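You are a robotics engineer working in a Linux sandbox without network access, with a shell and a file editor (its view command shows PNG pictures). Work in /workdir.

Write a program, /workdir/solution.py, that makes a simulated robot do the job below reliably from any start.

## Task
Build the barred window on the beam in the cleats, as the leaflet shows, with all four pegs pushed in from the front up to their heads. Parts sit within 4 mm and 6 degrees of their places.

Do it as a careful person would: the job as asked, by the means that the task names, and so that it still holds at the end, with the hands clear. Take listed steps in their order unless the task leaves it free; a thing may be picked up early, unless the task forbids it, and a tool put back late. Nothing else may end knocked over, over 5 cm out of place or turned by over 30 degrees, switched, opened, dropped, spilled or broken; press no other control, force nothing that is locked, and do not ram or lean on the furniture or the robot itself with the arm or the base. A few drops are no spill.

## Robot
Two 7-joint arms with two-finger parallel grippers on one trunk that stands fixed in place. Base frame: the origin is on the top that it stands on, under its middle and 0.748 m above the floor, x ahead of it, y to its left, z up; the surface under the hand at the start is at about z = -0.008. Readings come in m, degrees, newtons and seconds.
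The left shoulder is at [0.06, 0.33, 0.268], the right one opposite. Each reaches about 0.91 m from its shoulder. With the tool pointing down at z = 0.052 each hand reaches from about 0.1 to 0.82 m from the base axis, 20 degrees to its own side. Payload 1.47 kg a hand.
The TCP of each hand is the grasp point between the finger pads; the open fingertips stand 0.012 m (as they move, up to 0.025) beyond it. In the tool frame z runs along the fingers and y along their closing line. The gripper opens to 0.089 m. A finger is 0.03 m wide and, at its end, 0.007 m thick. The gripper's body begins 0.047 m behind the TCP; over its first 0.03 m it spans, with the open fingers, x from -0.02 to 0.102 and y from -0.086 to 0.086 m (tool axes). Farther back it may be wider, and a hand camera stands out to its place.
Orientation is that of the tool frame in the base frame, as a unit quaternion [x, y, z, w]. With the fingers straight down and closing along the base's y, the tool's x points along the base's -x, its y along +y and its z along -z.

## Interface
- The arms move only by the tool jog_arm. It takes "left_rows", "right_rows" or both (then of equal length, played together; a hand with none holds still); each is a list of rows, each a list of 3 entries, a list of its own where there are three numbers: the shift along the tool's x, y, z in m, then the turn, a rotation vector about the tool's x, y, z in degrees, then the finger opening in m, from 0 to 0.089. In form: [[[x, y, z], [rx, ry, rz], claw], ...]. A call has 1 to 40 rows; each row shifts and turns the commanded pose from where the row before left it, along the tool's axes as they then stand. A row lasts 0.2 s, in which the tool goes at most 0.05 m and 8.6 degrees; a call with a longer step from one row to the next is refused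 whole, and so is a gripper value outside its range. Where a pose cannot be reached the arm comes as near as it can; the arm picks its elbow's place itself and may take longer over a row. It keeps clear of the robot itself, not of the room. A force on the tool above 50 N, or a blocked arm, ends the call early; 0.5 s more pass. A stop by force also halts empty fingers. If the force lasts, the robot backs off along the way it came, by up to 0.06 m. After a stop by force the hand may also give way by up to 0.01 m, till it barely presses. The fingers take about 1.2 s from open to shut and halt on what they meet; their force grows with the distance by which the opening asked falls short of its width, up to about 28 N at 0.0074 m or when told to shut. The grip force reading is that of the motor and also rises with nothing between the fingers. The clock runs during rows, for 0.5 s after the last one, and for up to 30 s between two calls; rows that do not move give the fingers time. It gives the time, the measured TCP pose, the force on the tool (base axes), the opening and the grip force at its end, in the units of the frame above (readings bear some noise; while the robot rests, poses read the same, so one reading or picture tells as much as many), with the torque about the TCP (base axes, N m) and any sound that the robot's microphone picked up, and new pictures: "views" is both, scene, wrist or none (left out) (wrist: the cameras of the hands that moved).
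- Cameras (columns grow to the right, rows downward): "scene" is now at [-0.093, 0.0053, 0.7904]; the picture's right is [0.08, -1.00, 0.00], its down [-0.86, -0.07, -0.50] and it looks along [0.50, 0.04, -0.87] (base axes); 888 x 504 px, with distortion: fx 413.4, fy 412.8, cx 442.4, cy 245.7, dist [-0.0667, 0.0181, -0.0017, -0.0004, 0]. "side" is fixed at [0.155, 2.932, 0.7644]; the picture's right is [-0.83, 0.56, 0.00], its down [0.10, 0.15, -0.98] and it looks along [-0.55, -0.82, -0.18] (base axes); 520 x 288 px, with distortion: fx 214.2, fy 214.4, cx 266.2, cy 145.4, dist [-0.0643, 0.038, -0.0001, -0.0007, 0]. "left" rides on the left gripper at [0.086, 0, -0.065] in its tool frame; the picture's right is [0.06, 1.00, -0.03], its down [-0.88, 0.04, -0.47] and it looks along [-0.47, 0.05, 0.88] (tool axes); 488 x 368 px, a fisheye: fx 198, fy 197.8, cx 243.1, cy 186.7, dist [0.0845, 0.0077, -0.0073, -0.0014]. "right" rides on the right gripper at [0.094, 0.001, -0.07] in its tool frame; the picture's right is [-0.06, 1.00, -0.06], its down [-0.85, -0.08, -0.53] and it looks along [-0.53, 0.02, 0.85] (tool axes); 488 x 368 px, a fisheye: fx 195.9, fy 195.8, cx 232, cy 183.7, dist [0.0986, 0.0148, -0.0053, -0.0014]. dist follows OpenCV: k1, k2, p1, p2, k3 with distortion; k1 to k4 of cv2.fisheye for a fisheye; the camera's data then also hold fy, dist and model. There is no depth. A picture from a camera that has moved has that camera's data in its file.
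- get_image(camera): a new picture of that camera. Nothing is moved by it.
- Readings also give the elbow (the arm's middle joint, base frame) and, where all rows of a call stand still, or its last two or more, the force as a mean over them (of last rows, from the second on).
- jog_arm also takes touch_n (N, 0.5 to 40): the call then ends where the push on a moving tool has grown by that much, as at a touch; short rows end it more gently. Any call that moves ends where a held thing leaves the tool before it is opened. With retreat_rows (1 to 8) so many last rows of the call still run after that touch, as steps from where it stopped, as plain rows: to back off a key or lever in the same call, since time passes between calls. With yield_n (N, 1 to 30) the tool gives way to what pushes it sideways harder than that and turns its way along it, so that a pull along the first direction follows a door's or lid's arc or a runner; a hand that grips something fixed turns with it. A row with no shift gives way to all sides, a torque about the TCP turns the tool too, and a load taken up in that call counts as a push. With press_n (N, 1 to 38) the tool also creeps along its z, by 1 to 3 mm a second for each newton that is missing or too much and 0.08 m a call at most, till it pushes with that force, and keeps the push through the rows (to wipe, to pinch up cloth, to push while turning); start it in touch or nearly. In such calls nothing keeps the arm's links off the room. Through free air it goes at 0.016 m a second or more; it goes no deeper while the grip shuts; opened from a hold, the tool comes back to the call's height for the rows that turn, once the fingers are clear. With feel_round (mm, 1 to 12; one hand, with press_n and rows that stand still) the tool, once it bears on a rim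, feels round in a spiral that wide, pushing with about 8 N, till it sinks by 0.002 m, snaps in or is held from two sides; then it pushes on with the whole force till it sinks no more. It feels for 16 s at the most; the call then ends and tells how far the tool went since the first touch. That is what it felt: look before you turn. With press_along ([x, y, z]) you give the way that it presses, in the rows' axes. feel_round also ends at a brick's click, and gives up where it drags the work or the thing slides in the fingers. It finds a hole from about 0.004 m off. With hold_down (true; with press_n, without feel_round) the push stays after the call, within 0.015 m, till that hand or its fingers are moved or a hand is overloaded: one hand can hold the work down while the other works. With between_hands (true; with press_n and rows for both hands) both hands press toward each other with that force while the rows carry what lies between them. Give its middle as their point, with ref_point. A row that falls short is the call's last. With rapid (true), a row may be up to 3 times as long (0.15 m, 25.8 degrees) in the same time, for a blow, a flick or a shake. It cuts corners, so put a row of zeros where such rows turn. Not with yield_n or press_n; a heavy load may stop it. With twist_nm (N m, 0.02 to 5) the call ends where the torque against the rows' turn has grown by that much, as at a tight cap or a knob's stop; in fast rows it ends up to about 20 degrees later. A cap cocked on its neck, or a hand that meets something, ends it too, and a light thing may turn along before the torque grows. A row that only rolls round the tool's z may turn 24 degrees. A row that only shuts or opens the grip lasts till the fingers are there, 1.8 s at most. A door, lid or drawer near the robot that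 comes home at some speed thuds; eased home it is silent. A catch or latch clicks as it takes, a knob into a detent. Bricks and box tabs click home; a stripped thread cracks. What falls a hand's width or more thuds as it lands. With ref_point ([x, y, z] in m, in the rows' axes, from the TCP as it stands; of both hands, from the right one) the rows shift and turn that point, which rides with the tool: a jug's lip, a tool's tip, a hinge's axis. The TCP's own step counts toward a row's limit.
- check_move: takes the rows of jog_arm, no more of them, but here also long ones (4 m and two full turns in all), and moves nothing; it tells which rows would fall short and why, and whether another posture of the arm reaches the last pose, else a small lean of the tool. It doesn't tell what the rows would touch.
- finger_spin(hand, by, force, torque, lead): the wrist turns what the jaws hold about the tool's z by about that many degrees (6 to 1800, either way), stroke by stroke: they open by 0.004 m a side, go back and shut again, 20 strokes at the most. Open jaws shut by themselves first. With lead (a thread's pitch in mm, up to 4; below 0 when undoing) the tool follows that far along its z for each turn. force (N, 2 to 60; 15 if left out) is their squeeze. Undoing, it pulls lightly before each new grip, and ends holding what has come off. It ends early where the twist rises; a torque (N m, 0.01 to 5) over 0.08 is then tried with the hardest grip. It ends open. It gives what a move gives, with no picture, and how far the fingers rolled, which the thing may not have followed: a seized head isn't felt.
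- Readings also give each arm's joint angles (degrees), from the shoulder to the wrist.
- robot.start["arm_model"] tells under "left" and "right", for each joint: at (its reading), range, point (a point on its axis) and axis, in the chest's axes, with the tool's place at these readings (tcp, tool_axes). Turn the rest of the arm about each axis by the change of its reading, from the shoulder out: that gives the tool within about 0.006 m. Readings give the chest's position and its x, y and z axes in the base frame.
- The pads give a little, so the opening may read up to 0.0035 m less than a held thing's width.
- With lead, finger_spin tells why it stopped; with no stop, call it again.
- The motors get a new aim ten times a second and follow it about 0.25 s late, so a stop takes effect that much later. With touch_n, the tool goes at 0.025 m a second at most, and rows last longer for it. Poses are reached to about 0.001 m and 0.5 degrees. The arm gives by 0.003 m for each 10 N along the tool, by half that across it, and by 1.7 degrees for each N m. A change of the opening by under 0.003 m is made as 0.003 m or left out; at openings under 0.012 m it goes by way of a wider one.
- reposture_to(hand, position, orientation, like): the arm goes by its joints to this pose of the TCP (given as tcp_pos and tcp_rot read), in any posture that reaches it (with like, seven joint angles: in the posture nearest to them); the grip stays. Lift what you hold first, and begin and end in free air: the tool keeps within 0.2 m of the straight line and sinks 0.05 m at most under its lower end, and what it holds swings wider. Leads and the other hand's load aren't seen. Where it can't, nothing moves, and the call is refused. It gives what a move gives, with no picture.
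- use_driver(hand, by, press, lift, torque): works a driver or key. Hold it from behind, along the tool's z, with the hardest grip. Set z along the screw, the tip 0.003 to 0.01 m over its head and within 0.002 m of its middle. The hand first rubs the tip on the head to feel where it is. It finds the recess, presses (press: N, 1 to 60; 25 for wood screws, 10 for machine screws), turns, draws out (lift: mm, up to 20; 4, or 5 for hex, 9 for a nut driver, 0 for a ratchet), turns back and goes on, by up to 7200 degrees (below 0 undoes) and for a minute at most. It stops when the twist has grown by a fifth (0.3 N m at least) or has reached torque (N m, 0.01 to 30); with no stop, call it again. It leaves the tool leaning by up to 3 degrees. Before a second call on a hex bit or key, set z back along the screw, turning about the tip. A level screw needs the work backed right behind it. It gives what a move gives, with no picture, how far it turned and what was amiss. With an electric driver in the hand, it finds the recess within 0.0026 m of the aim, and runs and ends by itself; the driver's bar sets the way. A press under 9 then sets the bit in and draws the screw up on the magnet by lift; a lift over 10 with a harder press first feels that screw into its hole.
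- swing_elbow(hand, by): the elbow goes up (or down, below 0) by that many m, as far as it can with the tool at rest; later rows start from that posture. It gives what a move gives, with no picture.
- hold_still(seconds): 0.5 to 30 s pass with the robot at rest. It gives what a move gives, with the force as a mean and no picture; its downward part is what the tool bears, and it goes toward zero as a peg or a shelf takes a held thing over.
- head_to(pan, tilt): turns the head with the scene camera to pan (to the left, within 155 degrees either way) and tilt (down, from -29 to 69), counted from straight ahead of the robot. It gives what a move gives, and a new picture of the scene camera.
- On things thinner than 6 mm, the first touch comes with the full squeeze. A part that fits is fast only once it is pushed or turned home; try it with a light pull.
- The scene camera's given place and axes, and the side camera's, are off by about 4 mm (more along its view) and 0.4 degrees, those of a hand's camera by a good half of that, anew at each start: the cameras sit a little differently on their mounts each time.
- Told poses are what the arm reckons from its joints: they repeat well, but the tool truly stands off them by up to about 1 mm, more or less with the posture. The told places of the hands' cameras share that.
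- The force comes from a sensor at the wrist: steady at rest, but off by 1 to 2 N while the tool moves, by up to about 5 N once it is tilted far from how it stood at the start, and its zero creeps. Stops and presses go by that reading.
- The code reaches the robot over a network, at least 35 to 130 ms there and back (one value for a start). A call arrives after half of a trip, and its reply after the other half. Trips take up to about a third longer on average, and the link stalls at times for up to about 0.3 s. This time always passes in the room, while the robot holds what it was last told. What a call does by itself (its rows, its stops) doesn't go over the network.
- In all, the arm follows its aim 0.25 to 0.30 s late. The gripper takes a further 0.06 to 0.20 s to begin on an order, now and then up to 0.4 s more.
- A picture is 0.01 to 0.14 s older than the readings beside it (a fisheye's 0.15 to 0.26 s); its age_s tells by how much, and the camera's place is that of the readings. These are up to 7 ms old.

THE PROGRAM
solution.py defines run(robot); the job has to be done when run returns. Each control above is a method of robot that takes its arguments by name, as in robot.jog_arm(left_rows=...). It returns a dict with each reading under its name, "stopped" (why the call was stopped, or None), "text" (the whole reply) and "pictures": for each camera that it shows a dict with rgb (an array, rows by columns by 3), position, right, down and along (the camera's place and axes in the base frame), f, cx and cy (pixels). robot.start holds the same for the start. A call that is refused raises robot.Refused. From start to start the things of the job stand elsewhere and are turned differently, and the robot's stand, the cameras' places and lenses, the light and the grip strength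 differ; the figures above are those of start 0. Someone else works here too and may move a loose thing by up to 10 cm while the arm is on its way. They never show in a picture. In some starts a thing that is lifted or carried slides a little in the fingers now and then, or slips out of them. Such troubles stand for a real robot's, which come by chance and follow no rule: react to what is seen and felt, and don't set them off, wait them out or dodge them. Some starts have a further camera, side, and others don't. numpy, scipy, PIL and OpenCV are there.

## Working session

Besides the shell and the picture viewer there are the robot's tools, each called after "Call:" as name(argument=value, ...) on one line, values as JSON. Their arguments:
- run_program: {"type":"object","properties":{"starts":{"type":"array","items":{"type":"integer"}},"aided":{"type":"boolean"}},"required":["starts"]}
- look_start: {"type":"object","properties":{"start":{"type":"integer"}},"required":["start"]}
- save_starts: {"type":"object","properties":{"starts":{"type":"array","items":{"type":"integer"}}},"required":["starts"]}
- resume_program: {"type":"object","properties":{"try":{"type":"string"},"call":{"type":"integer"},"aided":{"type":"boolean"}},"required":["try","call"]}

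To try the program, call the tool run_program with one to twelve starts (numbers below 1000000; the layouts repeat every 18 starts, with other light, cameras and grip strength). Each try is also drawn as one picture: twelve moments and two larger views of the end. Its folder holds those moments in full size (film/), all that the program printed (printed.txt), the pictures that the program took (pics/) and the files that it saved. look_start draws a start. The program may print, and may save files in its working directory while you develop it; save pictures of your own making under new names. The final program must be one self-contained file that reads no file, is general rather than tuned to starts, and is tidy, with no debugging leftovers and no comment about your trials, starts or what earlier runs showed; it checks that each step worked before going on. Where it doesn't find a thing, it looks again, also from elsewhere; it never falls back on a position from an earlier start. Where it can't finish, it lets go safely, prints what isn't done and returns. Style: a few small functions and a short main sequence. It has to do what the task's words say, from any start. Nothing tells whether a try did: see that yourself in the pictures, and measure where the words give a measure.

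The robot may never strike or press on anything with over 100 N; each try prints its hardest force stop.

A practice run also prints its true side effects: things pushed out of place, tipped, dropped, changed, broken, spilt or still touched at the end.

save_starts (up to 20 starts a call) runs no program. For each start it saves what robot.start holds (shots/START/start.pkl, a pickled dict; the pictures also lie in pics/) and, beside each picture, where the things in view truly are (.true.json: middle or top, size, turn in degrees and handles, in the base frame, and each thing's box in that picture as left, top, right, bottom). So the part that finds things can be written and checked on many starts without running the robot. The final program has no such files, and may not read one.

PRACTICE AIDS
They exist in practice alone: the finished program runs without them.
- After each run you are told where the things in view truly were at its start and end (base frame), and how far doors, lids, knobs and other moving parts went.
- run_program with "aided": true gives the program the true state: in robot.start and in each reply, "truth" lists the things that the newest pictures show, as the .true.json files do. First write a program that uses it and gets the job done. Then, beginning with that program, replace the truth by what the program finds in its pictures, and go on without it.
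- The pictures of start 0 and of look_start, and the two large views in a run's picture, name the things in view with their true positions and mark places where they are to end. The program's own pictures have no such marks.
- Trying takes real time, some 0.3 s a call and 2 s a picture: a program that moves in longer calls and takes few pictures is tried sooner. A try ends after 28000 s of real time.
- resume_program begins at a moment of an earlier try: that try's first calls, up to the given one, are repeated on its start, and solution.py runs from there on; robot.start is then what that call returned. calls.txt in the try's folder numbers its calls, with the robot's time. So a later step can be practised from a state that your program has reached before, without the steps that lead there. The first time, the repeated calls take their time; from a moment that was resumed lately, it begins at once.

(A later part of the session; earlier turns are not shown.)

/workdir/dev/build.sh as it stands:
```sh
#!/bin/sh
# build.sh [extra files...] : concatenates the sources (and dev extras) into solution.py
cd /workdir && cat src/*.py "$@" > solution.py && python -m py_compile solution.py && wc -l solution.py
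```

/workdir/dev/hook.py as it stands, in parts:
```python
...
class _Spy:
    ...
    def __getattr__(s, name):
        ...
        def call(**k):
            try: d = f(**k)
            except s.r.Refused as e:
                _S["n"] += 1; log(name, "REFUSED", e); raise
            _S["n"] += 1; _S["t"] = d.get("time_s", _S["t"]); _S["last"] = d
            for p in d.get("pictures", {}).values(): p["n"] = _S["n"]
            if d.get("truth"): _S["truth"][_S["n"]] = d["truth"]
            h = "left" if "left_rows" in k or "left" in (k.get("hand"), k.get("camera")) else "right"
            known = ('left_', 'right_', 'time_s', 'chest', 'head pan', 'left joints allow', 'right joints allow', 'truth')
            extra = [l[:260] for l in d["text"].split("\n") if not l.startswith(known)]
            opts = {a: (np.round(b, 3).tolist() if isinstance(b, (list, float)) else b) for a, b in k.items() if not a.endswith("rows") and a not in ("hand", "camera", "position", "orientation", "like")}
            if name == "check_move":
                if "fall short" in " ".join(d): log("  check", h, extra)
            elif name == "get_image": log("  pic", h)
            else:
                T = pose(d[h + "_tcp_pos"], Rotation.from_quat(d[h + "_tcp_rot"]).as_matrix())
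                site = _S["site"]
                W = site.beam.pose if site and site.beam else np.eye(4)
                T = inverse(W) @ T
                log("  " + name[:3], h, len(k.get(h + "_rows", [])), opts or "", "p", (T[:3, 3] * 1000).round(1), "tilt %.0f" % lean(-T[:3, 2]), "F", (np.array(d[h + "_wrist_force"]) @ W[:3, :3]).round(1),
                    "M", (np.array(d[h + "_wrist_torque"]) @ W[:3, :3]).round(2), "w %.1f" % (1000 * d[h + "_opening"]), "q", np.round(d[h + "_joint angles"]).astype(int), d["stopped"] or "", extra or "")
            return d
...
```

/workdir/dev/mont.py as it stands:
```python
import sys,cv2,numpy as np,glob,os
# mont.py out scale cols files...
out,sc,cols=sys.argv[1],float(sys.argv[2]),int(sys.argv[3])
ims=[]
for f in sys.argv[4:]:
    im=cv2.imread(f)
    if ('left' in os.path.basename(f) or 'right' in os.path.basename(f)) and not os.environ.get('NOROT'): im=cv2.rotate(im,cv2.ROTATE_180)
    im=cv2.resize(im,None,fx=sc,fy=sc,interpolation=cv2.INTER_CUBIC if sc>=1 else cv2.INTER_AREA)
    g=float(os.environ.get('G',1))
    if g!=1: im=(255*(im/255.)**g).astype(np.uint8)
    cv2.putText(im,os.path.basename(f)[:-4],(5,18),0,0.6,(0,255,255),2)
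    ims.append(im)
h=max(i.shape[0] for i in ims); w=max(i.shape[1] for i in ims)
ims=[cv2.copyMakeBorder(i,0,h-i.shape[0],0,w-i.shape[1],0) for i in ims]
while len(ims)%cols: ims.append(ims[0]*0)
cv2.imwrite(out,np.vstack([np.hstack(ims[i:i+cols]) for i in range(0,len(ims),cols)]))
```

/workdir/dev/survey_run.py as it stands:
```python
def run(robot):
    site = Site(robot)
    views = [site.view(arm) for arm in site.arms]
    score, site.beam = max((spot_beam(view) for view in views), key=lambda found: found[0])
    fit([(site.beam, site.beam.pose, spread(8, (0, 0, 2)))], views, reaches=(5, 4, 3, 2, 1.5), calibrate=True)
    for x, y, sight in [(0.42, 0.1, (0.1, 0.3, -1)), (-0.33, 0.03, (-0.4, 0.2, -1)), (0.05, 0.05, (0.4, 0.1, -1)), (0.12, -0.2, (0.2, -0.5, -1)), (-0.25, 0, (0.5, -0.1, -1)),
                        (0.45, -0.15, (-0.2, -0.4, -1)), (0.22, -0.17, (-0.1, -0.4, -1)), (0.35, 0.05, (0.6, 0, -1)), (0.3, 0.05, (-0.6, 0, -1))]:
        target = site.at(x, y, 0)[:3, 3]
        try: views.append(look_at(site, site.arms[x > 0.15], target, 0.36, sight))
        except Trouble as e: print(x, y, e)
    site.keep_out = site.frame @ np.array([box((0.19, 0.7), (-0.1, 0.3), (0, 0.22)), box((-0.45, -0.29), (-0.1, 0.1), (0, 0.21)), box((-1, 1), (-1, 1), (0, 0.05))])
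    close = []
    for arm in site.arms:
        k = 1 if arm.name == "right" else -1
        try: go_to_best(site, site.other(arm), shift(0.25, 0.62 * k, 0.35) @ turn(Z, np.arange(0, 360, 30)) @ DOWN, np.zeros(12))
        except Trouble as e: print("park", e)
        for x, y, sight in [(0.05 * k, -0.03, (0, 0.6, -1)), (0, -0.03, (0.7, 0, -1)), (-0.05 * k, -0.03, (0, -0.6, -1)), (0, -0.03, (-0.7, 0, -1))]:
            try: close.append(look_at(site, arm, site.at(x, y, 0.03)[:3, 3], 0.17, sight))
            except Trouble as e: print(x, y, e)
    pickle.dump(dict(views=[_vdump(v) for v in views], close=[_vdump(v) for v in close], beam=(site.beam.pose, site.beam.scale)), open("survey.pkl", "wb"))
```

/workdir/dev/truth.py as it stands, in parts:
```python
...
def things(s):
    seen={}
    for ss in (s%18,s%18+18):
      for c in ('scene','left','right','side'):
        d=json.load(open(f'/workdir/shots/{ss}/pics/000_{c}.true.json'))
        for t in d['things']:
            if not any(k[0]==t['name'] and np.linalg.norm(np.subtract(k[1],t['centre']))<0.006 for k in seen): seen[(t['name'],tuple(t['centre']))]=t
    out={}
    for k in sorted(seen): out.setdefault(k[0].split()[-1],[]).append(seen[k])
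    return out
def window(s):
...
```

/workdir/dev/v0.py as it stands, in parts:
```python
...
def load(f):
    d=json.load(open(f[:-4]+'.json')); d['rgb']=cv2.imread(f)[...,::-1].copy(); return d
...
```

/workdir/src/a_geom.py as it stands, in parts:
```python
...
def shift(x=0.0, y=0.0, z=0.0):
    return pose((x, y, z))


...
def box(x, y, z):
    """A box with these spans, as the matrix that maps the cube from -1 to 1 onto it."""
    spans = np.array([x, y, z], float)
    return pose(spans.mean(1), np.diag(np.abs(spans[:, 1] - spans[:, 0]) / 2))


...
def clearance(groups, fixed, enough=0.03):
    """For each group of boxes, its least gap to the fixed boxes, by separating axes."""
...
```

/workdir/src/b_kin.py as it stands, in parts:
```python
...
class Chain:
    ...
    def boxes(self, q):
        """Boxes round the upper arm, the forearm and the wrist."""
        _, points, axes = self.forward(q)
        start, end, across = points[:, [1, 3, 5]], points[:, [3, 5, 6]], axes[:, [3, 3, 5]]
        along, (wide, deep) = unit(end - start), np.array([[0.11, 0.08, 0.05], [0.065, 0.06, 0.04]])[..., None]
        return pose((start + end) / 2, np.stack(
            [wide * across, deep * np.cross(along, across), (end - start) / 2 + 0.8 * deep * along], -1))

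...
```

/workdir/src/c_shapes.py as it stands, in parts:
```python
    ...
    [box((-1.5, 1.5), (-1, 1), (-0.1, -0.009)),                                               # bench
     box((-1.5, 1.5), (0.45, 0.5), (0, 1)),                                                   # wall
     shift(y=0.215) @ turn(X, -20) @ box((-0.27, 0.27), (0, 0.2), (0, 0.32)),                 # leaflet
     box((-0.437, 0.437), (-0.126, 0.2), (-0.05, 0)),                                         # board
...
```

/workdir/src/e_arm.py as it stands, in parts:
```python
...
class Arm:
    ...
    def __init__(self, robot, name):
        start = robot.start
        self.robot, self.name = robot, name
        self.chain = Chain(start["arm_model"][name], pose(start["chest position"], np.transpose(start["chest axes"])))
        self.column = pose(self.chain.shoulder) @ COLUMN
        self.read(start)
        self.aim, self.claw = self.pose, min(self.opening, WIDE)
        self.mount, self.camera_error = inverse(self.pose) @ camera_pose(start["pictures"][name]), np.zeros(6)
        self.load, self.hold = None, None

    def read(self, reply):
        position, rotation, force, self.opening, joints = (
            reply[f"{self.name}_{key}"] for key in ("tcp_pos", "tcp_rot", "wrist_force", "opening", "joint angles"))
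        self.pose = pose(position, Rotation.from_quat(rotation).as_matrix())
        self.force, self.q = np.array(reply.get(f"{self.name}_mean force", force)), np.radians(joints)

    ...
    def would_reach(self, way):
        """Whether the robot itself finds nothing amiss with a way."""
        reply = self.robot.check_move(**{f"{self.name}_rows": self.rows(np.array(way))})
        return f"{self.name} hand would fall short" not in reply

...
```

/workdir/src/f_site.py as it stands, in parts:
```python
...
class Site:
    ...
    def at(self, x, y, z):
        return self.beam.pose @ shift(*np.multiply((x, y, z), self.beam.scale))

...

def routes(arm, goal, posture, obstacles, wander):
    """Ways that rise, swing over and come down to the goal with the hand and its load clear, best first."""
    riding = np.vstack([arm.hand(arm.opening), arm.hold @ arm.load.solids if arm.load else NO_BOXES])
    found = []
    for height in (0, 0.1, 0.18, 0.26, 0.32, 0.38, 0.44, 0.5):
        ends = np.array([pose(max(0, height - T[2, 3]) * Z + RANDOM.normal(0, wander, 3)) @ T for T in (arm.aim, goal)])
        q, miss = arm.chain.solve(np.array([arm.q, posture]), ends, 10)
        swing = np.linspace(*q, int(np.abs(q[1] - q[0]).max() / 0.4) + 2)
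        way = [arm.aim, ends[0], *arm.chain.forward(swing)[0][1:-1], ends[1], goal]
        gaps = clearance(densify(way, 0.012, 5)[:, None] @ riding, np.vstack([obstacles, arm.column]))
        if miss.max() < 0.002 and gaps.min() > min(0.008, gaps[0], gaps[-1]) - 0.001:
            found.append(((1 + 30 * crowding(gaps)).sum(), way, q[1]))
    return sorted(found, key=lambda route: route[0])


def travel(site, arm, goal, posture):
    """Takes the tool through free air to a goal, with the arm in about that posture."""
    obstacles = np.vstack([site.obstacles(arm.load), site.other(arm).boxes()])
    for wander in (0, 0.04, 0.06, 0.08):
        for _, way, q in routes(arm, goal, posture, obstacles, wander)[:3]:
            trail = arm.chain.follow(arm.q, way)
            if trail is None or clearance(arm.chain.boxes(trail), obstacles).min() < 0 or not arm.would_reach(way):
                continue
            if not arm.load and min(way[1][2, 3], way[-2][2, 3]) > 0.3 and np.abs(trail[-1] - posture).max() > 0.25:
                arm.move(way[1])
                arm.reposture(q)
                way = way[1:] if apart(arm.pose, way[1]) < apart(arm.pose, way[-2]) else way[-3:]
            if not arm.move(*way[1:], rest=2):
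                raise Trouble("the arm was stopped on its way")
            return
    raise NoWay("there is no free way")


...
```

Call:
run_program(starts=[0,1])

```text
start 0: the program ran to its end; ended at 46 s after 30 calls; force stops 0; side effects: none; picture: runs/008_start0/film.png
truly, at the start (base frame, m): teak window post middle [0.41, -0.361, 0.014], turned 97.0 degrees; teak window post middle [0.457, -0.246, 0.098], turned -16.0 degrees; grey window bar middle [0.192, 0.405, 0.094], turned 6.0 degrees; grey window bar middle [0.251, 0.413, 0.094], turned -21.0 degrees; grey window bar middle [0.311, 0.421, 0.094], turned -139.0 degrees; grey window bar middle [0.2, 0.341, 0.094], turned 45.0 degrees; grey window bar middle [0.26, 0.349, 0.094], turned 179.0 degrees; grey window bar middle [0.32, 0.357, 0.094], turned 177.0 degrees; black bar collar middle [0.186, -0.09, 0.013], turned 59.0 degrees; black bar collar middle [0.226, -0.157, 0.021], turned -131.0 degrees; black tie strap middle [0.432, 0.22, 0.017], turned 113.0 degrees; black bar collar middle [0.245, -0.309, 0.021], turned -7.0 degrees; black bar collar middle [0.29, -0.33, 0.021], turned -52.0 degrees; black tie strap middle [0.467, -0.064, 0.017], turned -74.0 degrees; teak top beam middle [0.381, 0.06, 0.019], turned 99.0 degrees; bamboo peg middle [0.214, 0.146, 0.008], turned -140.0 degrees
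truly, at the end (base frame, m): teak window post middle [0.41, -0.361, 0.014], turned 97.0 degrees; teak window post middle [0.457, -0.246, 0.098], turned -16.0 degrees; grey window bar middle [0.192, 0.405, 0.094], turned 6.0 degrees; grey window bar middle [0.251, 0.413, 0.094], turned -21.0 degrees; grey window bar middle [0.311, 0.421, 0.094], turned -139.0 degrees; grey window bar middle [0.2, 0.341, 0.094], turned 45.0 degrees; grey window bar middle [0.26, 0.349, 0.094], turned 179.0 degrees; grey window bar middle [0.32, 0.357, 0.094], turned 177.0 degrees; black bar collar middle [0.186, -0.09, 0.013], turned 59.0 degrees; black bar collar middle [0.226, -0.157, 0.021], turned -131.0 degrees; black tie strap middle [0.432, 0.22, 0.017], turned 113.0 degrees; black bar collar middle [0.245, -0.309, 0.021], turned -7.0 degrees; black bar collar middle [0.29, -0.33, 0.021], turned -52.0 degrees; black tie strap middle [0.467, -0.064, 0.017], turned -74.0 degrees; teak top beam middle [0.381, 0.06, 0.019], turned 99.0 degrees; bamboo peg middle [0.214, 0.146, 0.008], turned -140.0 degrees
0.42 0.1 there is no place for the hand
-0.33 0.03 there is no place for the hand
0.05 0.05 there is no place for the hand
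0.12 -0.2 there is no place for the hand
-0.25 0 there is no place for the hand
0.45 -0.15 there is no place for the hand
0.22 -0.17 there is no place for the hand
0.35 0.05 there is no place for the hand
0.3 0.05 there is no place for the hand
calls 30 robot 46s real 29s cpu 4s

start 1: the program ran to its end; ended at 46 s after 29 calls; force stops 1, the hardest at 72 N; side effects: none; picture: runs/008_start1/film.png
truly, at the start (base frame, m): teak window post middle [0.471, -0.131, 0.022], turned -158.0 degrees; teak window post middle [0.347, -0.284, 0.013], turned -72.0 degrees; grey window bar middle [0.209, 0.535, 0.1], turned 138.0 degrees; grey window bar middle [0.271, 0.536, 0.1], turned 149.0 degrees; grey window bar middle [0.334, 0.537, 0.1], turned -171.0 degrees; grey window bar middle [0.21, 0.468, 0.1], turned 156.0 degrees; grey window bar middle [0.272, 0.469, 0.1], turned -47.0 degrees; grey window bar middle [0.335, 0.47, 0.1], turned 96.0 degrees; black bar collar middle [0.198, -0.049, 0.025], turned 160.0 degrees; black bar collar middle [0.082, -0.033, 0.017], turned 142.0 degrees; black tie strap middle [0.435, 0.317, 0.021], turned 87.0 degrees; black bar collar middle [0.179, -0.242, 0.025], turned 72.0 degrees; black bar collar middle [0.265, -0.187, 0.025], turned 132.0 degrees; black tie strap middle [0.441, 0.024, 0.021], turned -90.0 degrees; teak top beam middle [0.375, 0.17, 0.023], turned 86.0 degrees; bamboo peg middle [0.201, 0.255, 0.012], turned -102.0 degrees
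truly, at the end (base frame, m): teak window post middle [0.471, -0.131, 0.022], turned -158.0 degrees; teak window post middle [0.347, -0.284, 0.013], turned -72.0 degrees; grey window bar middle [0.209, 0.535, 0.1], turned 138.0 degrees; grey window bar middle [0.271, 0.536, 0.1], turned 149.0 degrees; grey window bar middle [0.334, 0.537, 0.1], turned -171.0 degrees; grey window bar middle [0.21, 0.468, 0.1], turned 156.0 degrees; grey window bar middle [0.272, 0.469, 0.1], turned -47.0 degrees; grey window bar middle [0.335, 0.47, 0.1], turned 96.0 degrees; black bar collar middle [0.198, -0.049, 0.025], turned 160.0 degrees; black bar collar middle [0.082, -0.033, 0.017], turned 142.0 degrees; black tie strap middle [0.435, 0.317, 0.021], turned 87.0 degrees; black bar collar middle [0.179, -0.242, 0.025], turned 72.0 degrees; black bar collar middle [0.265, -0.187, 0.025], turned 132.0 degrees; black tie strap middle [0.441, 0.024, 0.021], turned -90.0 degrees; teak top beam middle [0.375, 0.17, 0.023], turned 86.0 degrees; bamboo peg middle [0.201, 0.255, 0.012], turned -102.0 degrees
0.42 0.1 there is no place for the hand
-0.33 0.03 there is no place for the hand
0.05 0.05 there is no place for the hand
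0.12 -0.2 there is no place for the hand
-0.25 0 there is no place for the hand
0.45 -0.15 there is no place for the hand
0.22 -0.17 there is no place for the hand
0.35 0.05 there is no place for the hand
0.3 0.05 there is no place for the hand
park the arm was stopped on its way
0.05 -0.03 the arm was stopped on its way
calls 29 robot 46s real 30s cpu 3s
```

```bash
cd /workdir; ls runs; cat runs/*_start0/log.txt | cut -c1-260
```

```text
002_start12
003_start12
005_start12
006_start12
008_start0
008_start1
[1 0s]   pic left
[2 0s]   pic right
[4 9s]   jog right 32  p [ 669.6 -142.4  342.1] tilt 0 F [-0.1  0.3  0. ] M [-0.04 -0.    0.  ] w 88.9 q [ 11 -43 -45 120 -28  93 -27]  
[6 12s]   jog left 10  p [-49.7  -1.4 121. ] tilt 0 F [ 0.1  0.4 -0.2] M [-0.06 -0.    0.01] w 88.9 q [  44  -20   -1  155    0   45 -121]  
[7 12s]   pic left
[9 16s]   jog left 13  p [-67.5  -7.2  95.2] tilt 30 F [ 0.9  0.4 -0.5] M [-0.01  0.06 -0.09] w 88.9 q [  43  -26  -16  168   42   33 -106]  
[10 16s]   pic left
[12 18s]   jog left 6  p [-20.6  -2.8  94.8] tilt 30 F [ 1.1  0.6 -0.5] M [-0.04  0.1  -0.1 ] w 88.9 q [  50  -16  -15  161   48   32 -108]  
[13 18s]   pic left
[15 21s]   jog left 10  p [-25.7 -19.1 121.5] tilt 0 F [-0.  -0.2 -0.2] M [ 0.03 -0.   -0.01] w 88.9 q [ 39 -19   9 154   4  45 -54]  
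[16 21s]   pic left
[18 26s]   jog left 21  p [-560.4   19.   343.1] tilt 0 F [-0.  -0.1 -0.1] M [ 0.03 -0.   -0.  ] w 88.9 q [-12 -32 -33 121 -16  87 -40]  
[20 33s]   jog right 30  p [ 48.7 -16.9 124.2] tilt 15 F [0.1 0.4 0.2] M [-0.06 -0.01  0.01] w 88.9 q [ 75  -5 -14 142 -24  41 -92]  
[21 33s]   pic right
[23 37s]   jog right 13  p [ 11.  -26.2 123.8] tilt 15 F [ 0.   0.2 -0.1] M [-0.   -0.01 -0.01] w 88.9 q [ 74   9 -10 122  -9  61 -38]  
[24 37s]   pic right
[26 41s]   jog right 16  p [-43.9 -38.4 124.4] tilt 15 F [-0.2  0.1  0.1] M [ 0.01 -0.02  0.01] w 88.9 q [ 78  16 -18 113  17  64  34]  
[27 41s]   pic right
[29 46s]   jog right 16  p [-11.5 -28.7 123.9] tilt 15 F [-0.2  0.1  0.1] M [-0.03 -0.04 -0.  ] w 88.9 q [ 80  -1 -22 139  19  33 120]  
[30 46s]   pic right
```

```bash
cd /workdir && cat runs/008_start1/log.txt | cut -c1-330 | sed -n 3,22p; python dev/mont.py tmp/m.png 0.6 4 $(ls runs/008_start1/film/*)
```

```text
[4 6s]   jog right 29  p [705.9  70.6 333.2] tilt 7 F [ 4.1 -0.5 -0.8] M [0.01 0.44 0.  ] w 88.3 q [-11 -24 -16 122 -13  81 -69] stopped in row 23 (right hand): the force on the tool passed its limit at 72 N (the readings are from after the stop); the commanded pose is now the measured one ['stops so far: 1, the hardest at 72 N'
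[6 10s]   jog left 12  p [-62.   16.8 114.7] tilt 15 F [0.1 0.5 0. ] M [-0.07  0.   -0.01] w 88.8 q [  84  -54  -67  155  -39   71 -111]  ['stops so far: 1, the hardest at 72 N']
[7 10s]   pic left
[9 12s]   jog left 9  p [-46.   22.7  98.9] tilt 30 F [0.2 0.3 0. ] M [-0.05  0.   -0.03] w 88.8 q [  86  -52  -80  152  -29   63 -101]  ['stops so far: 1, the hardest at 72 N']
[10 12s]   pic left
[12 18s]   jog left 23  p [ 49.4 -28.6 127.4] tilt 15 F [-0.1  0.1 -0.3] M [-0.03  0.    0.01] w 88.8 q [ 65 -20 -23 152   2  58  40]  ['stops so far: 1, the hardest at 72 N']
[13 18s]   pic left
[15 22s]   jog left 16  p [  1.3 -30.3 127.4] tilt 15 F [ 0.4 -0.4 -0.3] M [ 0.06  0.07 -0.01] w 88.8 q [ 72 -27 -24 156 -20  64 -16]  ['stops so far: 1, the hardest at 72 N']
[16 22s]   pic left
[18 27s]   jog left 22  p [-455.4  -21.4  349.8] tilt 0 F [ 0.2  0.1 -0.2] M [-0.01  0.03  0.01] w 88.8 q [ 21 -50 -48 118 -35  99 -20]  ['stops so far: 1, the hardest at 72 N']
[20 34s]   jog right 27  p [ 26.4  35.6 154.8] tilt 3 F [-0.1  0.   0. ] M [-0.   -0.02 -0.  ] w 88.8 q [  38   15   25  112   -8   50 -121]  ['stops so far: 1, the hardest at 72 N']
[22 38s]   jog right 19  p [  3.3 -28.4 125.5] tilt 15 F [ 0.3 -0.1  0.1] M [0.02 0.04 0.  ] w 88.8 q [ 61  28  12  94 -10  73 -11]  ['stops so far: 1, the hardest at 72 N']
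[23 38s]   pic right
[25 42s]   jog right 13  p [-47.2 -31.2 125.2] tilt 15 F [0.  0.2 0. ] M [-0.02  0.    0.  ] w 88.8 q [64 33  3 88 11 70 46]  ['stops so far: 1, the hardest at 72 N']
[26 42s]   pic right
[28 46s]   jog right 16  p [ -3.4 -29.4 125.8] tilt 15 F [-0.1  0.   0. ] M [-0.   -0.01 -0.  ] w 88.8 q [ 76  12  -9 123  19  34 129]  ['stops so far: 1, the hardest at 72 N']
[29 46s]   pic right
```

View /workdir/tmp/m.png

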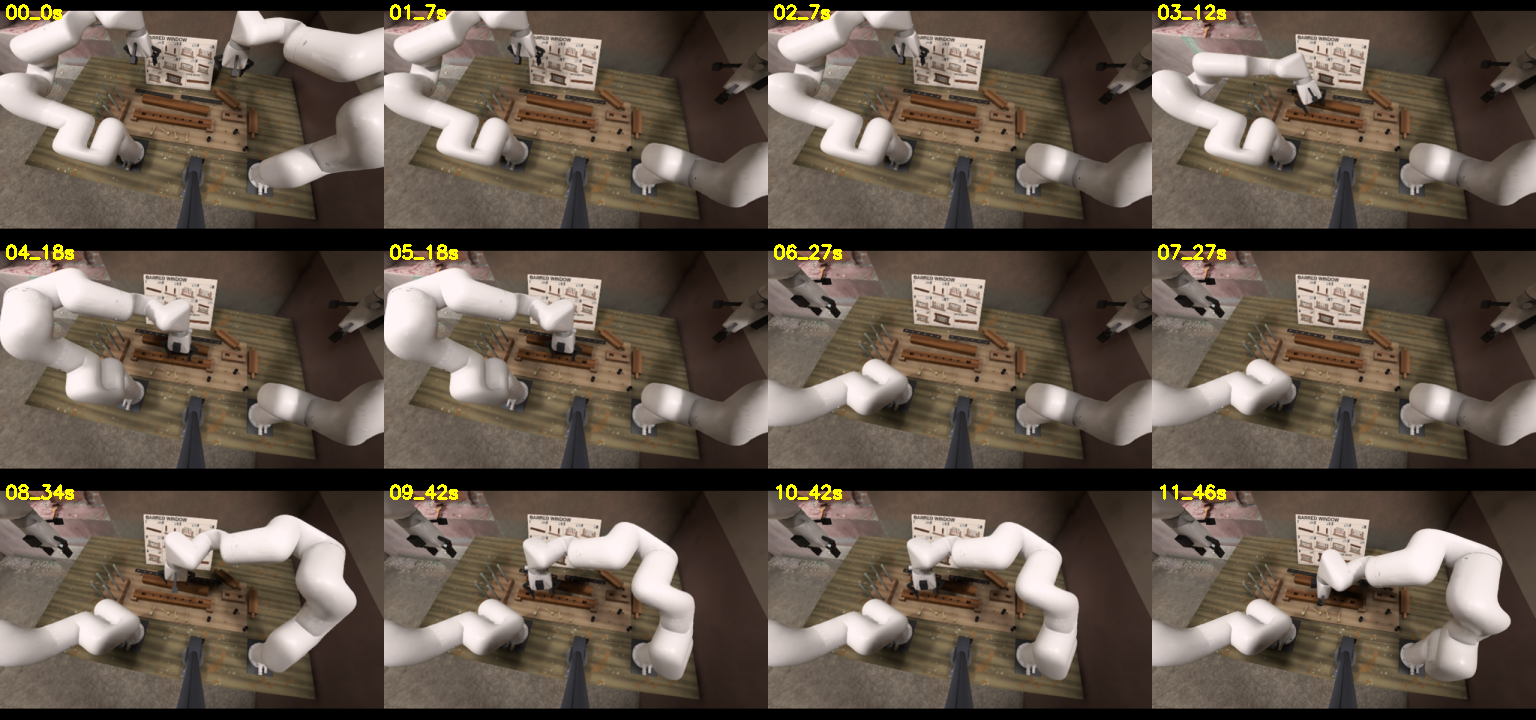

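```bash
cd /workdir && cat > tmp/walls.py <<'EOF'
import sys,pickle,numpy as np,cv2,os
sys.path.insert(0,'dev'); from truth import *
ims=[]
def proj(c,P):
    L=(P-c['position'])@np.column_stack([c['right'],c['down'],c['along']])
    x,y=L[...,0]/L[...,2],L[...,1]/L[...,2]; r2=x*x+y*y; k=c['dist']; g=1+k[0]*r2+k[1]*r2*r2
    return np.where((L[...,2:]>0),np.stack([c['f']*x*g+c['cx'],c['fy']*y*g+c['cy']],-1),-1).astype(np.float32)
for s in range(18):
    W,sc,a=window(s)
    for ss in (s,s+18,s+36):
        if not os.path.exists(f'shots/{ss}'): continue
        d=pickle.load(open(f'shots/{ss}/start.pkl','rb')); c=d['pictures']['scene']
        if abs(c['position'][0]+0.09)<0.1 and abs(c['position'][1])<0.1: break
    im=(255*(c['rgb'][...,::-1]/255.)**0.55).astype(np.uint8).copy()
    def ln(a,b,col):
        P=np.linspace(a,b,40)@W[:3,:3].T+W[:3,3]; uv=proj(c,P)
        for p in uv:
            if 0<p[0]<2000 and 0<p[1]<2000: cv2.circle(im,tuple(p.astype(int)),1,col,-1)
    for x in (0.8,1.0): ln([x,-0.6,-0.748],[x,0.8,-0.748],(0,255,255))
    for y in (0.5,0.7): ln([-1.2,y,-0.748],[1.0,y,-0.748],(0,255,255))
    for x in (-0.7,0.7): ln([x,-0.6,-0.009],[x,0.4,-0.009],(0,255,0))
    ln([-0.7,0.4,-0.009],[0.7,0.4,-0.009],(0,255,0))
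    im=cv2.resize(im,(600,340),interpolation=cv2.INTER_AREA); cv2.putText(im,str(ss),(5,20),0,0.7,(0,0,255),2); ims.append(im)
    if 'side' in d['pictures']: print(s,(np.linalg.inv(W)@[*d['pictures']['side']['position'],1]).round(2))
cv2.imwrite('tmp/m.png',np.vstack([np.hstack(ims[i:i+3]) for i in range(0,18,3)]))
EOF
python tmp/walls.py
```

```text
0 [-2.87  0.24  0.76  1.  ]
1 [-3.01  0.68  0.84  1.  ]
2 [-3.52  0.25  1.51  1.  ]
3 [-2.76  0.23  1.15  1.  ]
4 [-2.52  0.62  1.05  1.  ]
5 [-3.39  0.78  1.01  1.  ]
6 [-3.12 -1.14  1.02  1.  ]
7 [-2.84  0.29  0.83  1.  ]
8 [-3.13 -0.32  0.7   1.  ]
9 [-3.28  0.27  0.72  1.  ]
10 [-3.43 -0.87  1.21  1.  ]
11 [-3.36  0.48  1.55  1.  ]
12 [-3.5   0.5   1.17  1.  ]
13 [-3.64  0.4   0.88  1.  ]
14 [-3.56  0.42  1.14  1.  ]
15 [-3.06 -1.26  1.08  1.  ]
16 [-3.01  0.54  1.11  1.  ]
17 [-2.67  0.54  0.85  1.  ]
```

View /workdir/tmp/m.png

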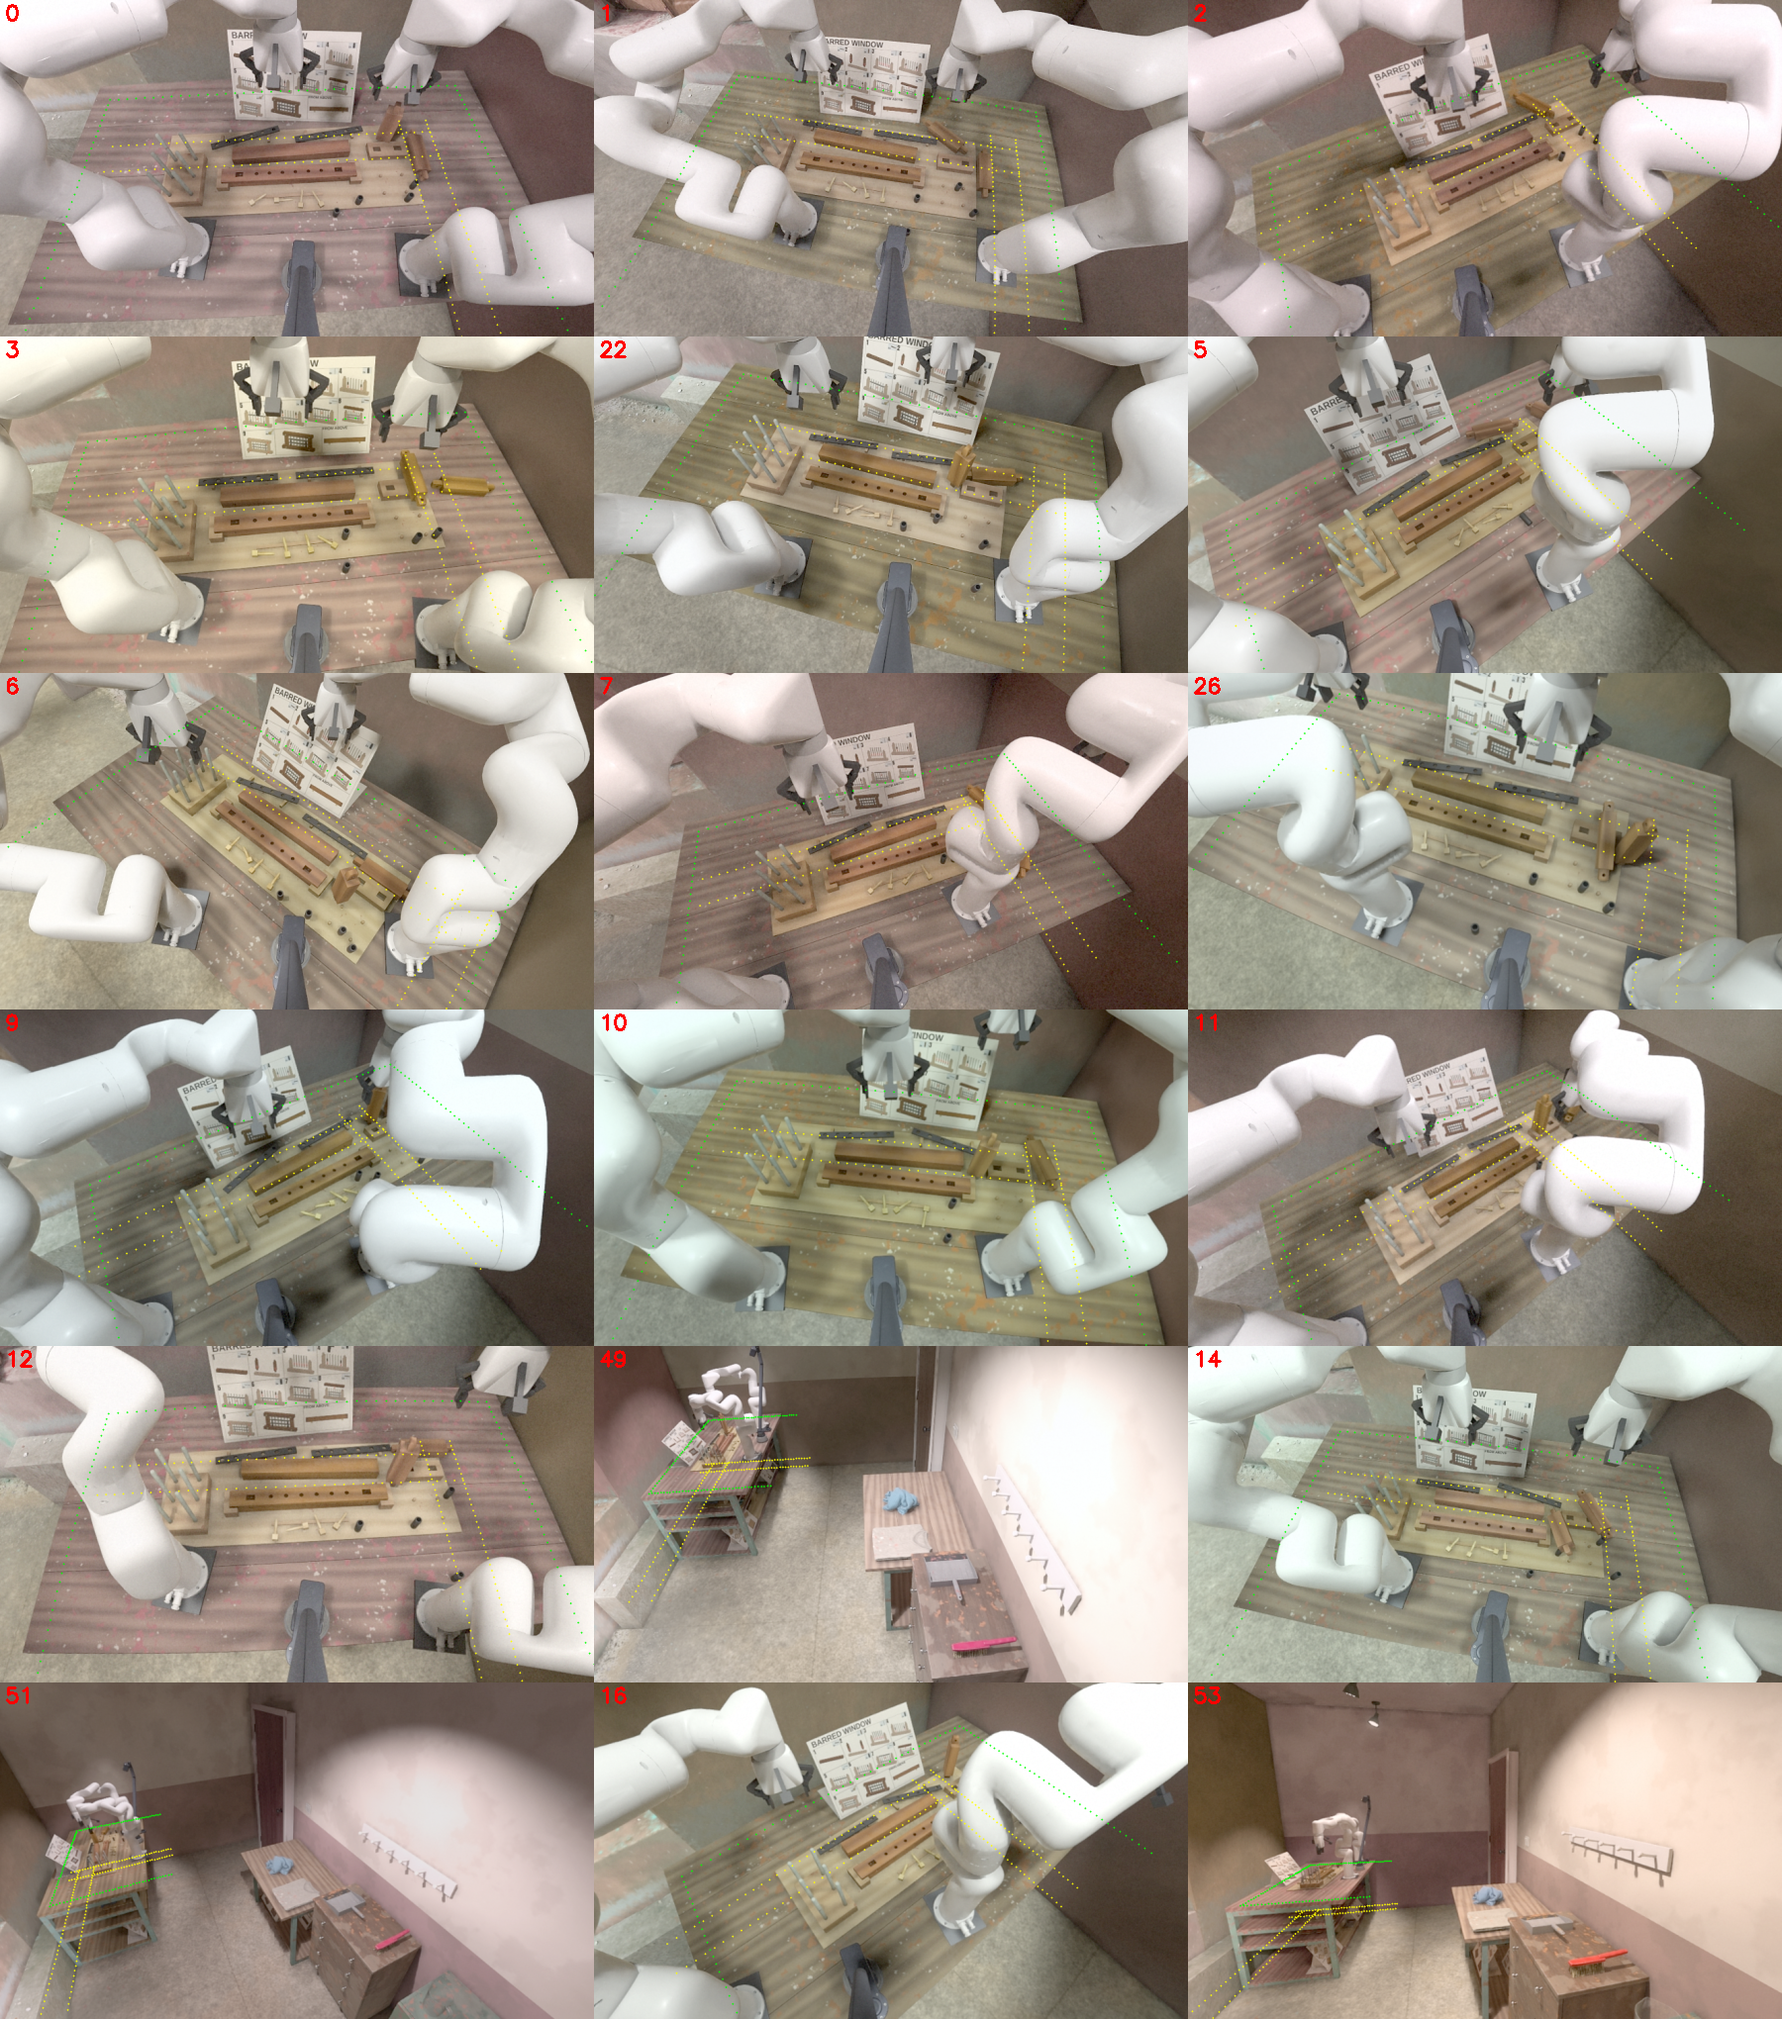

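```bash
cd /workdir && rm -rf runs/008* && python - <<'EOF'
s=open('src/c_shapes.py').read()
s=s.replace('''     box((-1.5, 1.5), (0.45, 0.5), (0, 1)),                                                   # wall
''','''     box((-1.5, 1.5), (0.48, 0.6), (0, 1)), box((0.785, 0.9), (-1, 1), (0, 1)),               # walls
''')
open('src/c_shapes.py','w').write(s)
s=open('src/b_kin.py').read()
s=s.replace('''        along, (wide, deep) =''','''        start[:, 0] += 0.4 * (end - start)[:, 0]
        along, (wide, deep) =''')
open('src/b_kin.py','w').write(s)
s=open('src/f_site.py').read()
s=s.replace('''            if trail is None or clearance(arm.chain.boxes(trail), obstacles).min() < 0 or not arm.would_reach(way):
                continue
''','''            if trail is None or not passes(clearance(arm.chain.boxes(trail), obstacles), 0, 0.01):
                continue
            if not arm.would_reach(way):
                continue
''').replace("gaps.min() > min(0.008, gaps[0], gaps[-1]) - 0.001","passes(gaps, 0.008, 0.001)")
s=s.replace('''def routes(''','''def passes(gaps, margin, slack):
    """Whether a way keeps a margin, or at least gets no tighter than at its ends."""
    return gaps.min() > min(margin, gaps[0], gaps[-1]) - slack


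def routes(''')
open('src/f_site.py','w').write(s)
s=open('dev/survey_run.py').read()
s=s.replace("shift(0.25, 0.62 * k, 0.35) @","site.at(-0.55 * k, 0.1, 0.36) @")
open('dev/survey_run.py','w').write(s)
s=open('dev/hook.py').read()
s=s.replace("'truth')","'truth', 'stops so far')")
open('dev/hook.py','w').write(s)
EOF
dev/build.sh dev/survey_run.py dev/hook.py
```

```text
765 solution.py
```

Call:
run_program(starts=[1,16])

```text
start 1: the program ran to its end; ended at 86 s after 62 calls; force stops 0; side effects: none; picture: runs/009_start1/film.png
truly, at the start (base frame, m): teak window post middle [0.471, -0.131, 0.022], turned -158.0 degrees; teak window post middle [0.347, -0.284, 0.013], turned -72.0 degrees; grey window bar middle [0.209, 0.535, 0.1], turned 138.0 degrees; grey window bar middle [0.271, 0.536, 0.1], turned 149.0 degrees; grey window bar middle [0.334, 0.537, 0.1], turned -171.0 degrees; grey window bar middle [0.21, 0.468, 0.1], turned 156.0 degrees; grey window bar middle [0.272, 0.469, 0.1], turned -47.0 degrees; grey window bar middle [0.335, 0.47, 0.1], turned 96.0 degrees; black bar collar middle [0.198, -0.049, 0.025], turned 160.0 degrees; black bar collar middle [0.082, -0.033, 0.017], turned 142.0 degrees; black tie strap middle [0.435, 0.317, 0.021], turned 87.0 degrees; black bar collar middle [0.179, -0.242, 0.025], turned 72.0 degrees; black bar collar middle [0.265, -0.187, 0.025], turned 132.0 degrees; black tie strap middle [0.441, 0.024, 0.021], turned -90.0 degrees; teak top beam middle [0.375, 0.17, 0.023], turned 86.0 degrees; bamboo peg middle [0.201, 0.255, 0.012], turned -102.0 degrees
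truly, at the end (base frame, m): teak window post middle [0.471, -0.131, 0.022], turned -158.0 degrees; teak window post middle [0.347, -0.284, 0.013], turned -72.0 degrees; grey window bar middle [0.209, 0.535, 0.1], turned 138.0 degrees; grey window bar middle [0.271, 0.536, 0.1], turned 149.0 degrees; grey window bar middle [0.334, 0.537, 0.1], turned -171.0 degrees; grey window bar middle [0.21, 0.468, 0.1], turned 156.0 degrees; grey window bar middle [0.272, 0.469, 0.1], turned -47.0 degrees; grey window bar middle [0.335, 0.47, 0.1], turned 96.0 degrees; black bar collar middle [0.198, -0.049, 0.025], turned 160.0 degrees; black bar collar middle [0.082, -0.033, 0.017], turned 142.0 degrees; black tie strap middle [0.435, 0.317, 0.021], turned 87.0 degrees; black bar collar middle [0.179, -0.242, 0.025], turned 72.0 degrees; black bar collar middle [0.265, -0.187, 0.025], turned 132.0 degrees; black tie strap middle [0.441, 0.024, 0.021], turned -90.0 degrees; teak top beam middle [0.375, 0.17, 0.023], turned 86.0 degrees; bamboo peg middle [0.201, 0.255, 0.012], turned -102.0 degrees
calls 62 robot 86s real 52s cpu 4s

start 16: the program ran to its end; ended at 73 s after 57 calls; force stops 0; side effects: none; picture: runs/009_start16/film.png
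truly, at the start (base frame, m): teak window post middle [0.446, -0.672, 0.109], turned 124.0 degrees; teak window post middle [0.565, -0.624, 0.109], turned 65.0 degrees; grey window bar middle [0.189, 0.033, 0.104], turned 175.0 degrees; grey window bar middle [0.251, 0.047, 0.104], turned -36.0 degrees; grey window bar middle [0.312, 0.061, 0.104], turned 0.0 degrees; grey window bar middle [0.204, -0.034, 0.104], turned -9.0 degrees; grey window bar middle [0.266, -0.02, 0.104], turned -117.0 degrees; grey window bar middle [0.328, -0.006, 0.104], turned 93.0 degrees; black bar collar middle [0.309, -0.586, 0.028], turned 85.0 degrees; black bar collar middle [0.094, -0.443, 0.019], turned -104.0 degrees; black tie strap middle [0.455, -0.137, 0.023], turned -77.0 degrees; black bar collar middle [0.36, -0.711, 0.028], turned 169.0 degrees; black bar collar middle [0.236, -0.766, 0.019], turned 174.0 degrees; black tie strap middle [0.526, -0.436, 0.023], turned -96.0 degrees; teak top beam middle [0.427, -0.297, 0.026], turned 100.0 degrees; bamboo peg middle [0.241, -0.248, 0.014], turned -138.0 degrees
truly, at the end (base frame, m): teak window post middle [0.446, -0.672, 0.109], turned 124.0 degrees; teak window post middle [0.565, -0.624, 0.109], turned 65.0 degrees; grey window bar middle [0.189, 0.033, 0.104], turned 175.0 degrees; grey window bar middle [0.251, 0.047, 0.104], turned -36.0 degrees; grey window bar middle [0.312, 0.061, 0.104], turned 0.0 degrees; grey window bar middle [0.204, -0.034, 0.104], turned -9.0 degrees; grey window bar middle [0.266, -0.02, 0.104], turned -117.0 degrees; grey window bar middle [0.328, -0.006, 0.104], turned 93.0 degrees; black bar collar middle [0.309, -0.586, 0.028], turned 85.0 degrees; black bar collar middle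 [0.094, -0.443, 0.019], turned -104.0 degrees; black tie strap middle [0.455, -0.137, 0.023], turned -77.0 degrees; black bar collar middle [0.236, -0.766, 0.019], turned 174.0 degrees; black tie strap middle [0.526, -0.436, 0.023], turned -96.0 degrees; teak top beam middle [0.427, -0.297, 0.026], turned 100.0 degrees; bamboo peg middle [0.241, -0.248, 0.014], turned -138.0 degrees; bamboo peg middle [0.258, -0.309, 0.014], turned -82.0 degrees
park there is no place for the hand
calls 57 robot 73s real 46s cpu 4s
```

```bash
cd /workdir; grep -v pic runs/*_start16/log.txt | cut -c1-260;  python dev/mont.py tmp/m.png 0.8 5 $(ls runs/*_start16/pics/*.png | grep -v 000_)
```

```text
[4 4s]   jog right 15  p [413.4  63.9 272.4] tilt 0 F [-0.1  0.   0.1] M [-0.   -0.02  0.  ] w 88.9 q [-58  20  20  84  -7  77 130]  
[7 8s]   jog left 12  p [-299.9   -0.9  274.2] tilt 0 F [ 0.2 -0.2 -0.1] M [ 0.06  0.02 -0.  ] w 88.9 q [ 36 -13  22 121   5  71 -67]  
[10 11s]   jog left 11  p [-53.5  68.  256.4] tilt 30 F [ 0.3  1.1 -0.3] M [-0.13  0.03 -0.08] w 88.9 q [ 39  22  21  94  13  40 -42]  
[13 14s]   jog left 9  p [-47.8 -50.4 335.3] tilt 45 F [-0.6  1.5 -0. ] M [-0.13 -0.04 -0.08] w 88.9 q [ 30  20  37  92  33  50 -74]  
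[16 16s]   jog left 1  p [-47.8 -50.4 335.3] tilt 45 F [-0.6  1.7 -0. ] M [-0.16 -0.04 -0.09] w 88.9 q [ 30  20  37  92  33  50 -74]  
[17 18s]   rep left 0  p [-337.    49.5  315.9] tilt 30 F [-0.1  0.9 -0.2] M [-0.13 -0.01 -0.05] w 88.9 q [ 39 -25  -2 133  31  65 -82]  
[18 19s]   jog left 5  p [-336.6   49.5  256. ] tilt 30 F [ 0.1  1.1 -0.4] M [-0.16 -0.01 -0.07] w 88.9 q [ 40 -23  -1 140  33  57 -86]  
[21 22s]   jog right 8  p [452.5 -40.5 252.9] tilt 30 F [ 0.2 -1.2  0.3] M [ 0.17  0.01 -0.03] w 88.9 q [-50  33  11  68 -28 100 133]  
[24 26s]   jog right 12  p [248.2 -65.2 252.6] tilt 30 F [ 0.3 -0.8  0.1] M [ 0.11  0.04 -0.03] w 88.9 q [-46   0  13 112 -14  94 152]  
[27 28s]   jog right 9  p [354.5  84.6 271.3] tilt 15 F [ 0.3 -0.6  0.1] M [ 0.08  0.04 -0.02] w 88.9 q [-44  25  16  75 -14  94 153]  
[30 33s]   jog right 19  p [326.5  40.1 272. ] tilt 0 F [ 0.1 -0.2  0.1] M [ 0.03  0.   -0.  ] w 88.9 q [-58   2  20 106  -1  71  58]  
[33 37s]   jog left 14  p [-56.   -1.3 123.4] tilt 0 F [ 0.3 -0.3  0.4] M [ 0.04  0.05 -0.  ] w 88.9 q [ 61  42   9  73  -7  65 -93]  
[36 42s]   jog left 16  p [-24.3 -30.7 124.7] tilt 30 F [ 0.6  0.2 -0.3] M [-0.02  0.06 -0.  ] w 88.9 q [  55   32   16  102  -33   20 -146]  
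[39 47s]   jog left 22  p [ 6.8 29.5 96.7] tilt 30 F [-0.4  1.3  0.5] M [-0.14 -0.03 -0.01] w 88.9 q [ 47  57  18  60  17  59 -87]  
[42 50s]   jog left 9  p [-21.7 -11.  124.1] tilt 0 F [0.4 0.1 0.3] M [-0.02  0.06 -0.  ] w 88.9 q [ 67  51   2  58  -2  71 -57]  
[45 55s]   jog left 20  p [-538.1   97.9  352.2] tilt 0 F [ 0.4 -0.1  0.3] M [ 0.01  0.05 -0.  ] w 88.9 q [ 41 -41 -11 130  -7  90 -75]  
[47 59s]   jog right 14  p [ 43.    0.2 122.7] tilt 0 F [ 0.  -0.4  0.3] M [ 0.06 -0.   -0.  ] w 88.9 q [-49 -38  44 160  32  54 120]  
[50 63s]   jog right 16  p [-73.  -19.5  94.5] tilt 30 F [ 0.5 -1.1  0.8] M [0.15 0.11 0.09] w 88.9 q [-25 -43  69 161  16  54 104]  
[53 68s]   jog right 19  p [-51.4 -35.3 127. ] tilt 15 F [ 0.3 -0.7  0.1] M [ 0.09  0.04 -0.  ] w 88.9 q [ -2 -28  15 158   7  65  -8]  
[56 73s]   jog right 16  p [ -5.9 -28.4 127.4] tilt 15 F [-0.3 -0.  -0.2] M [ 0.   -0.04 -0.01] w 88.9 q [-21 -32  12 161  21  61  40]  
```

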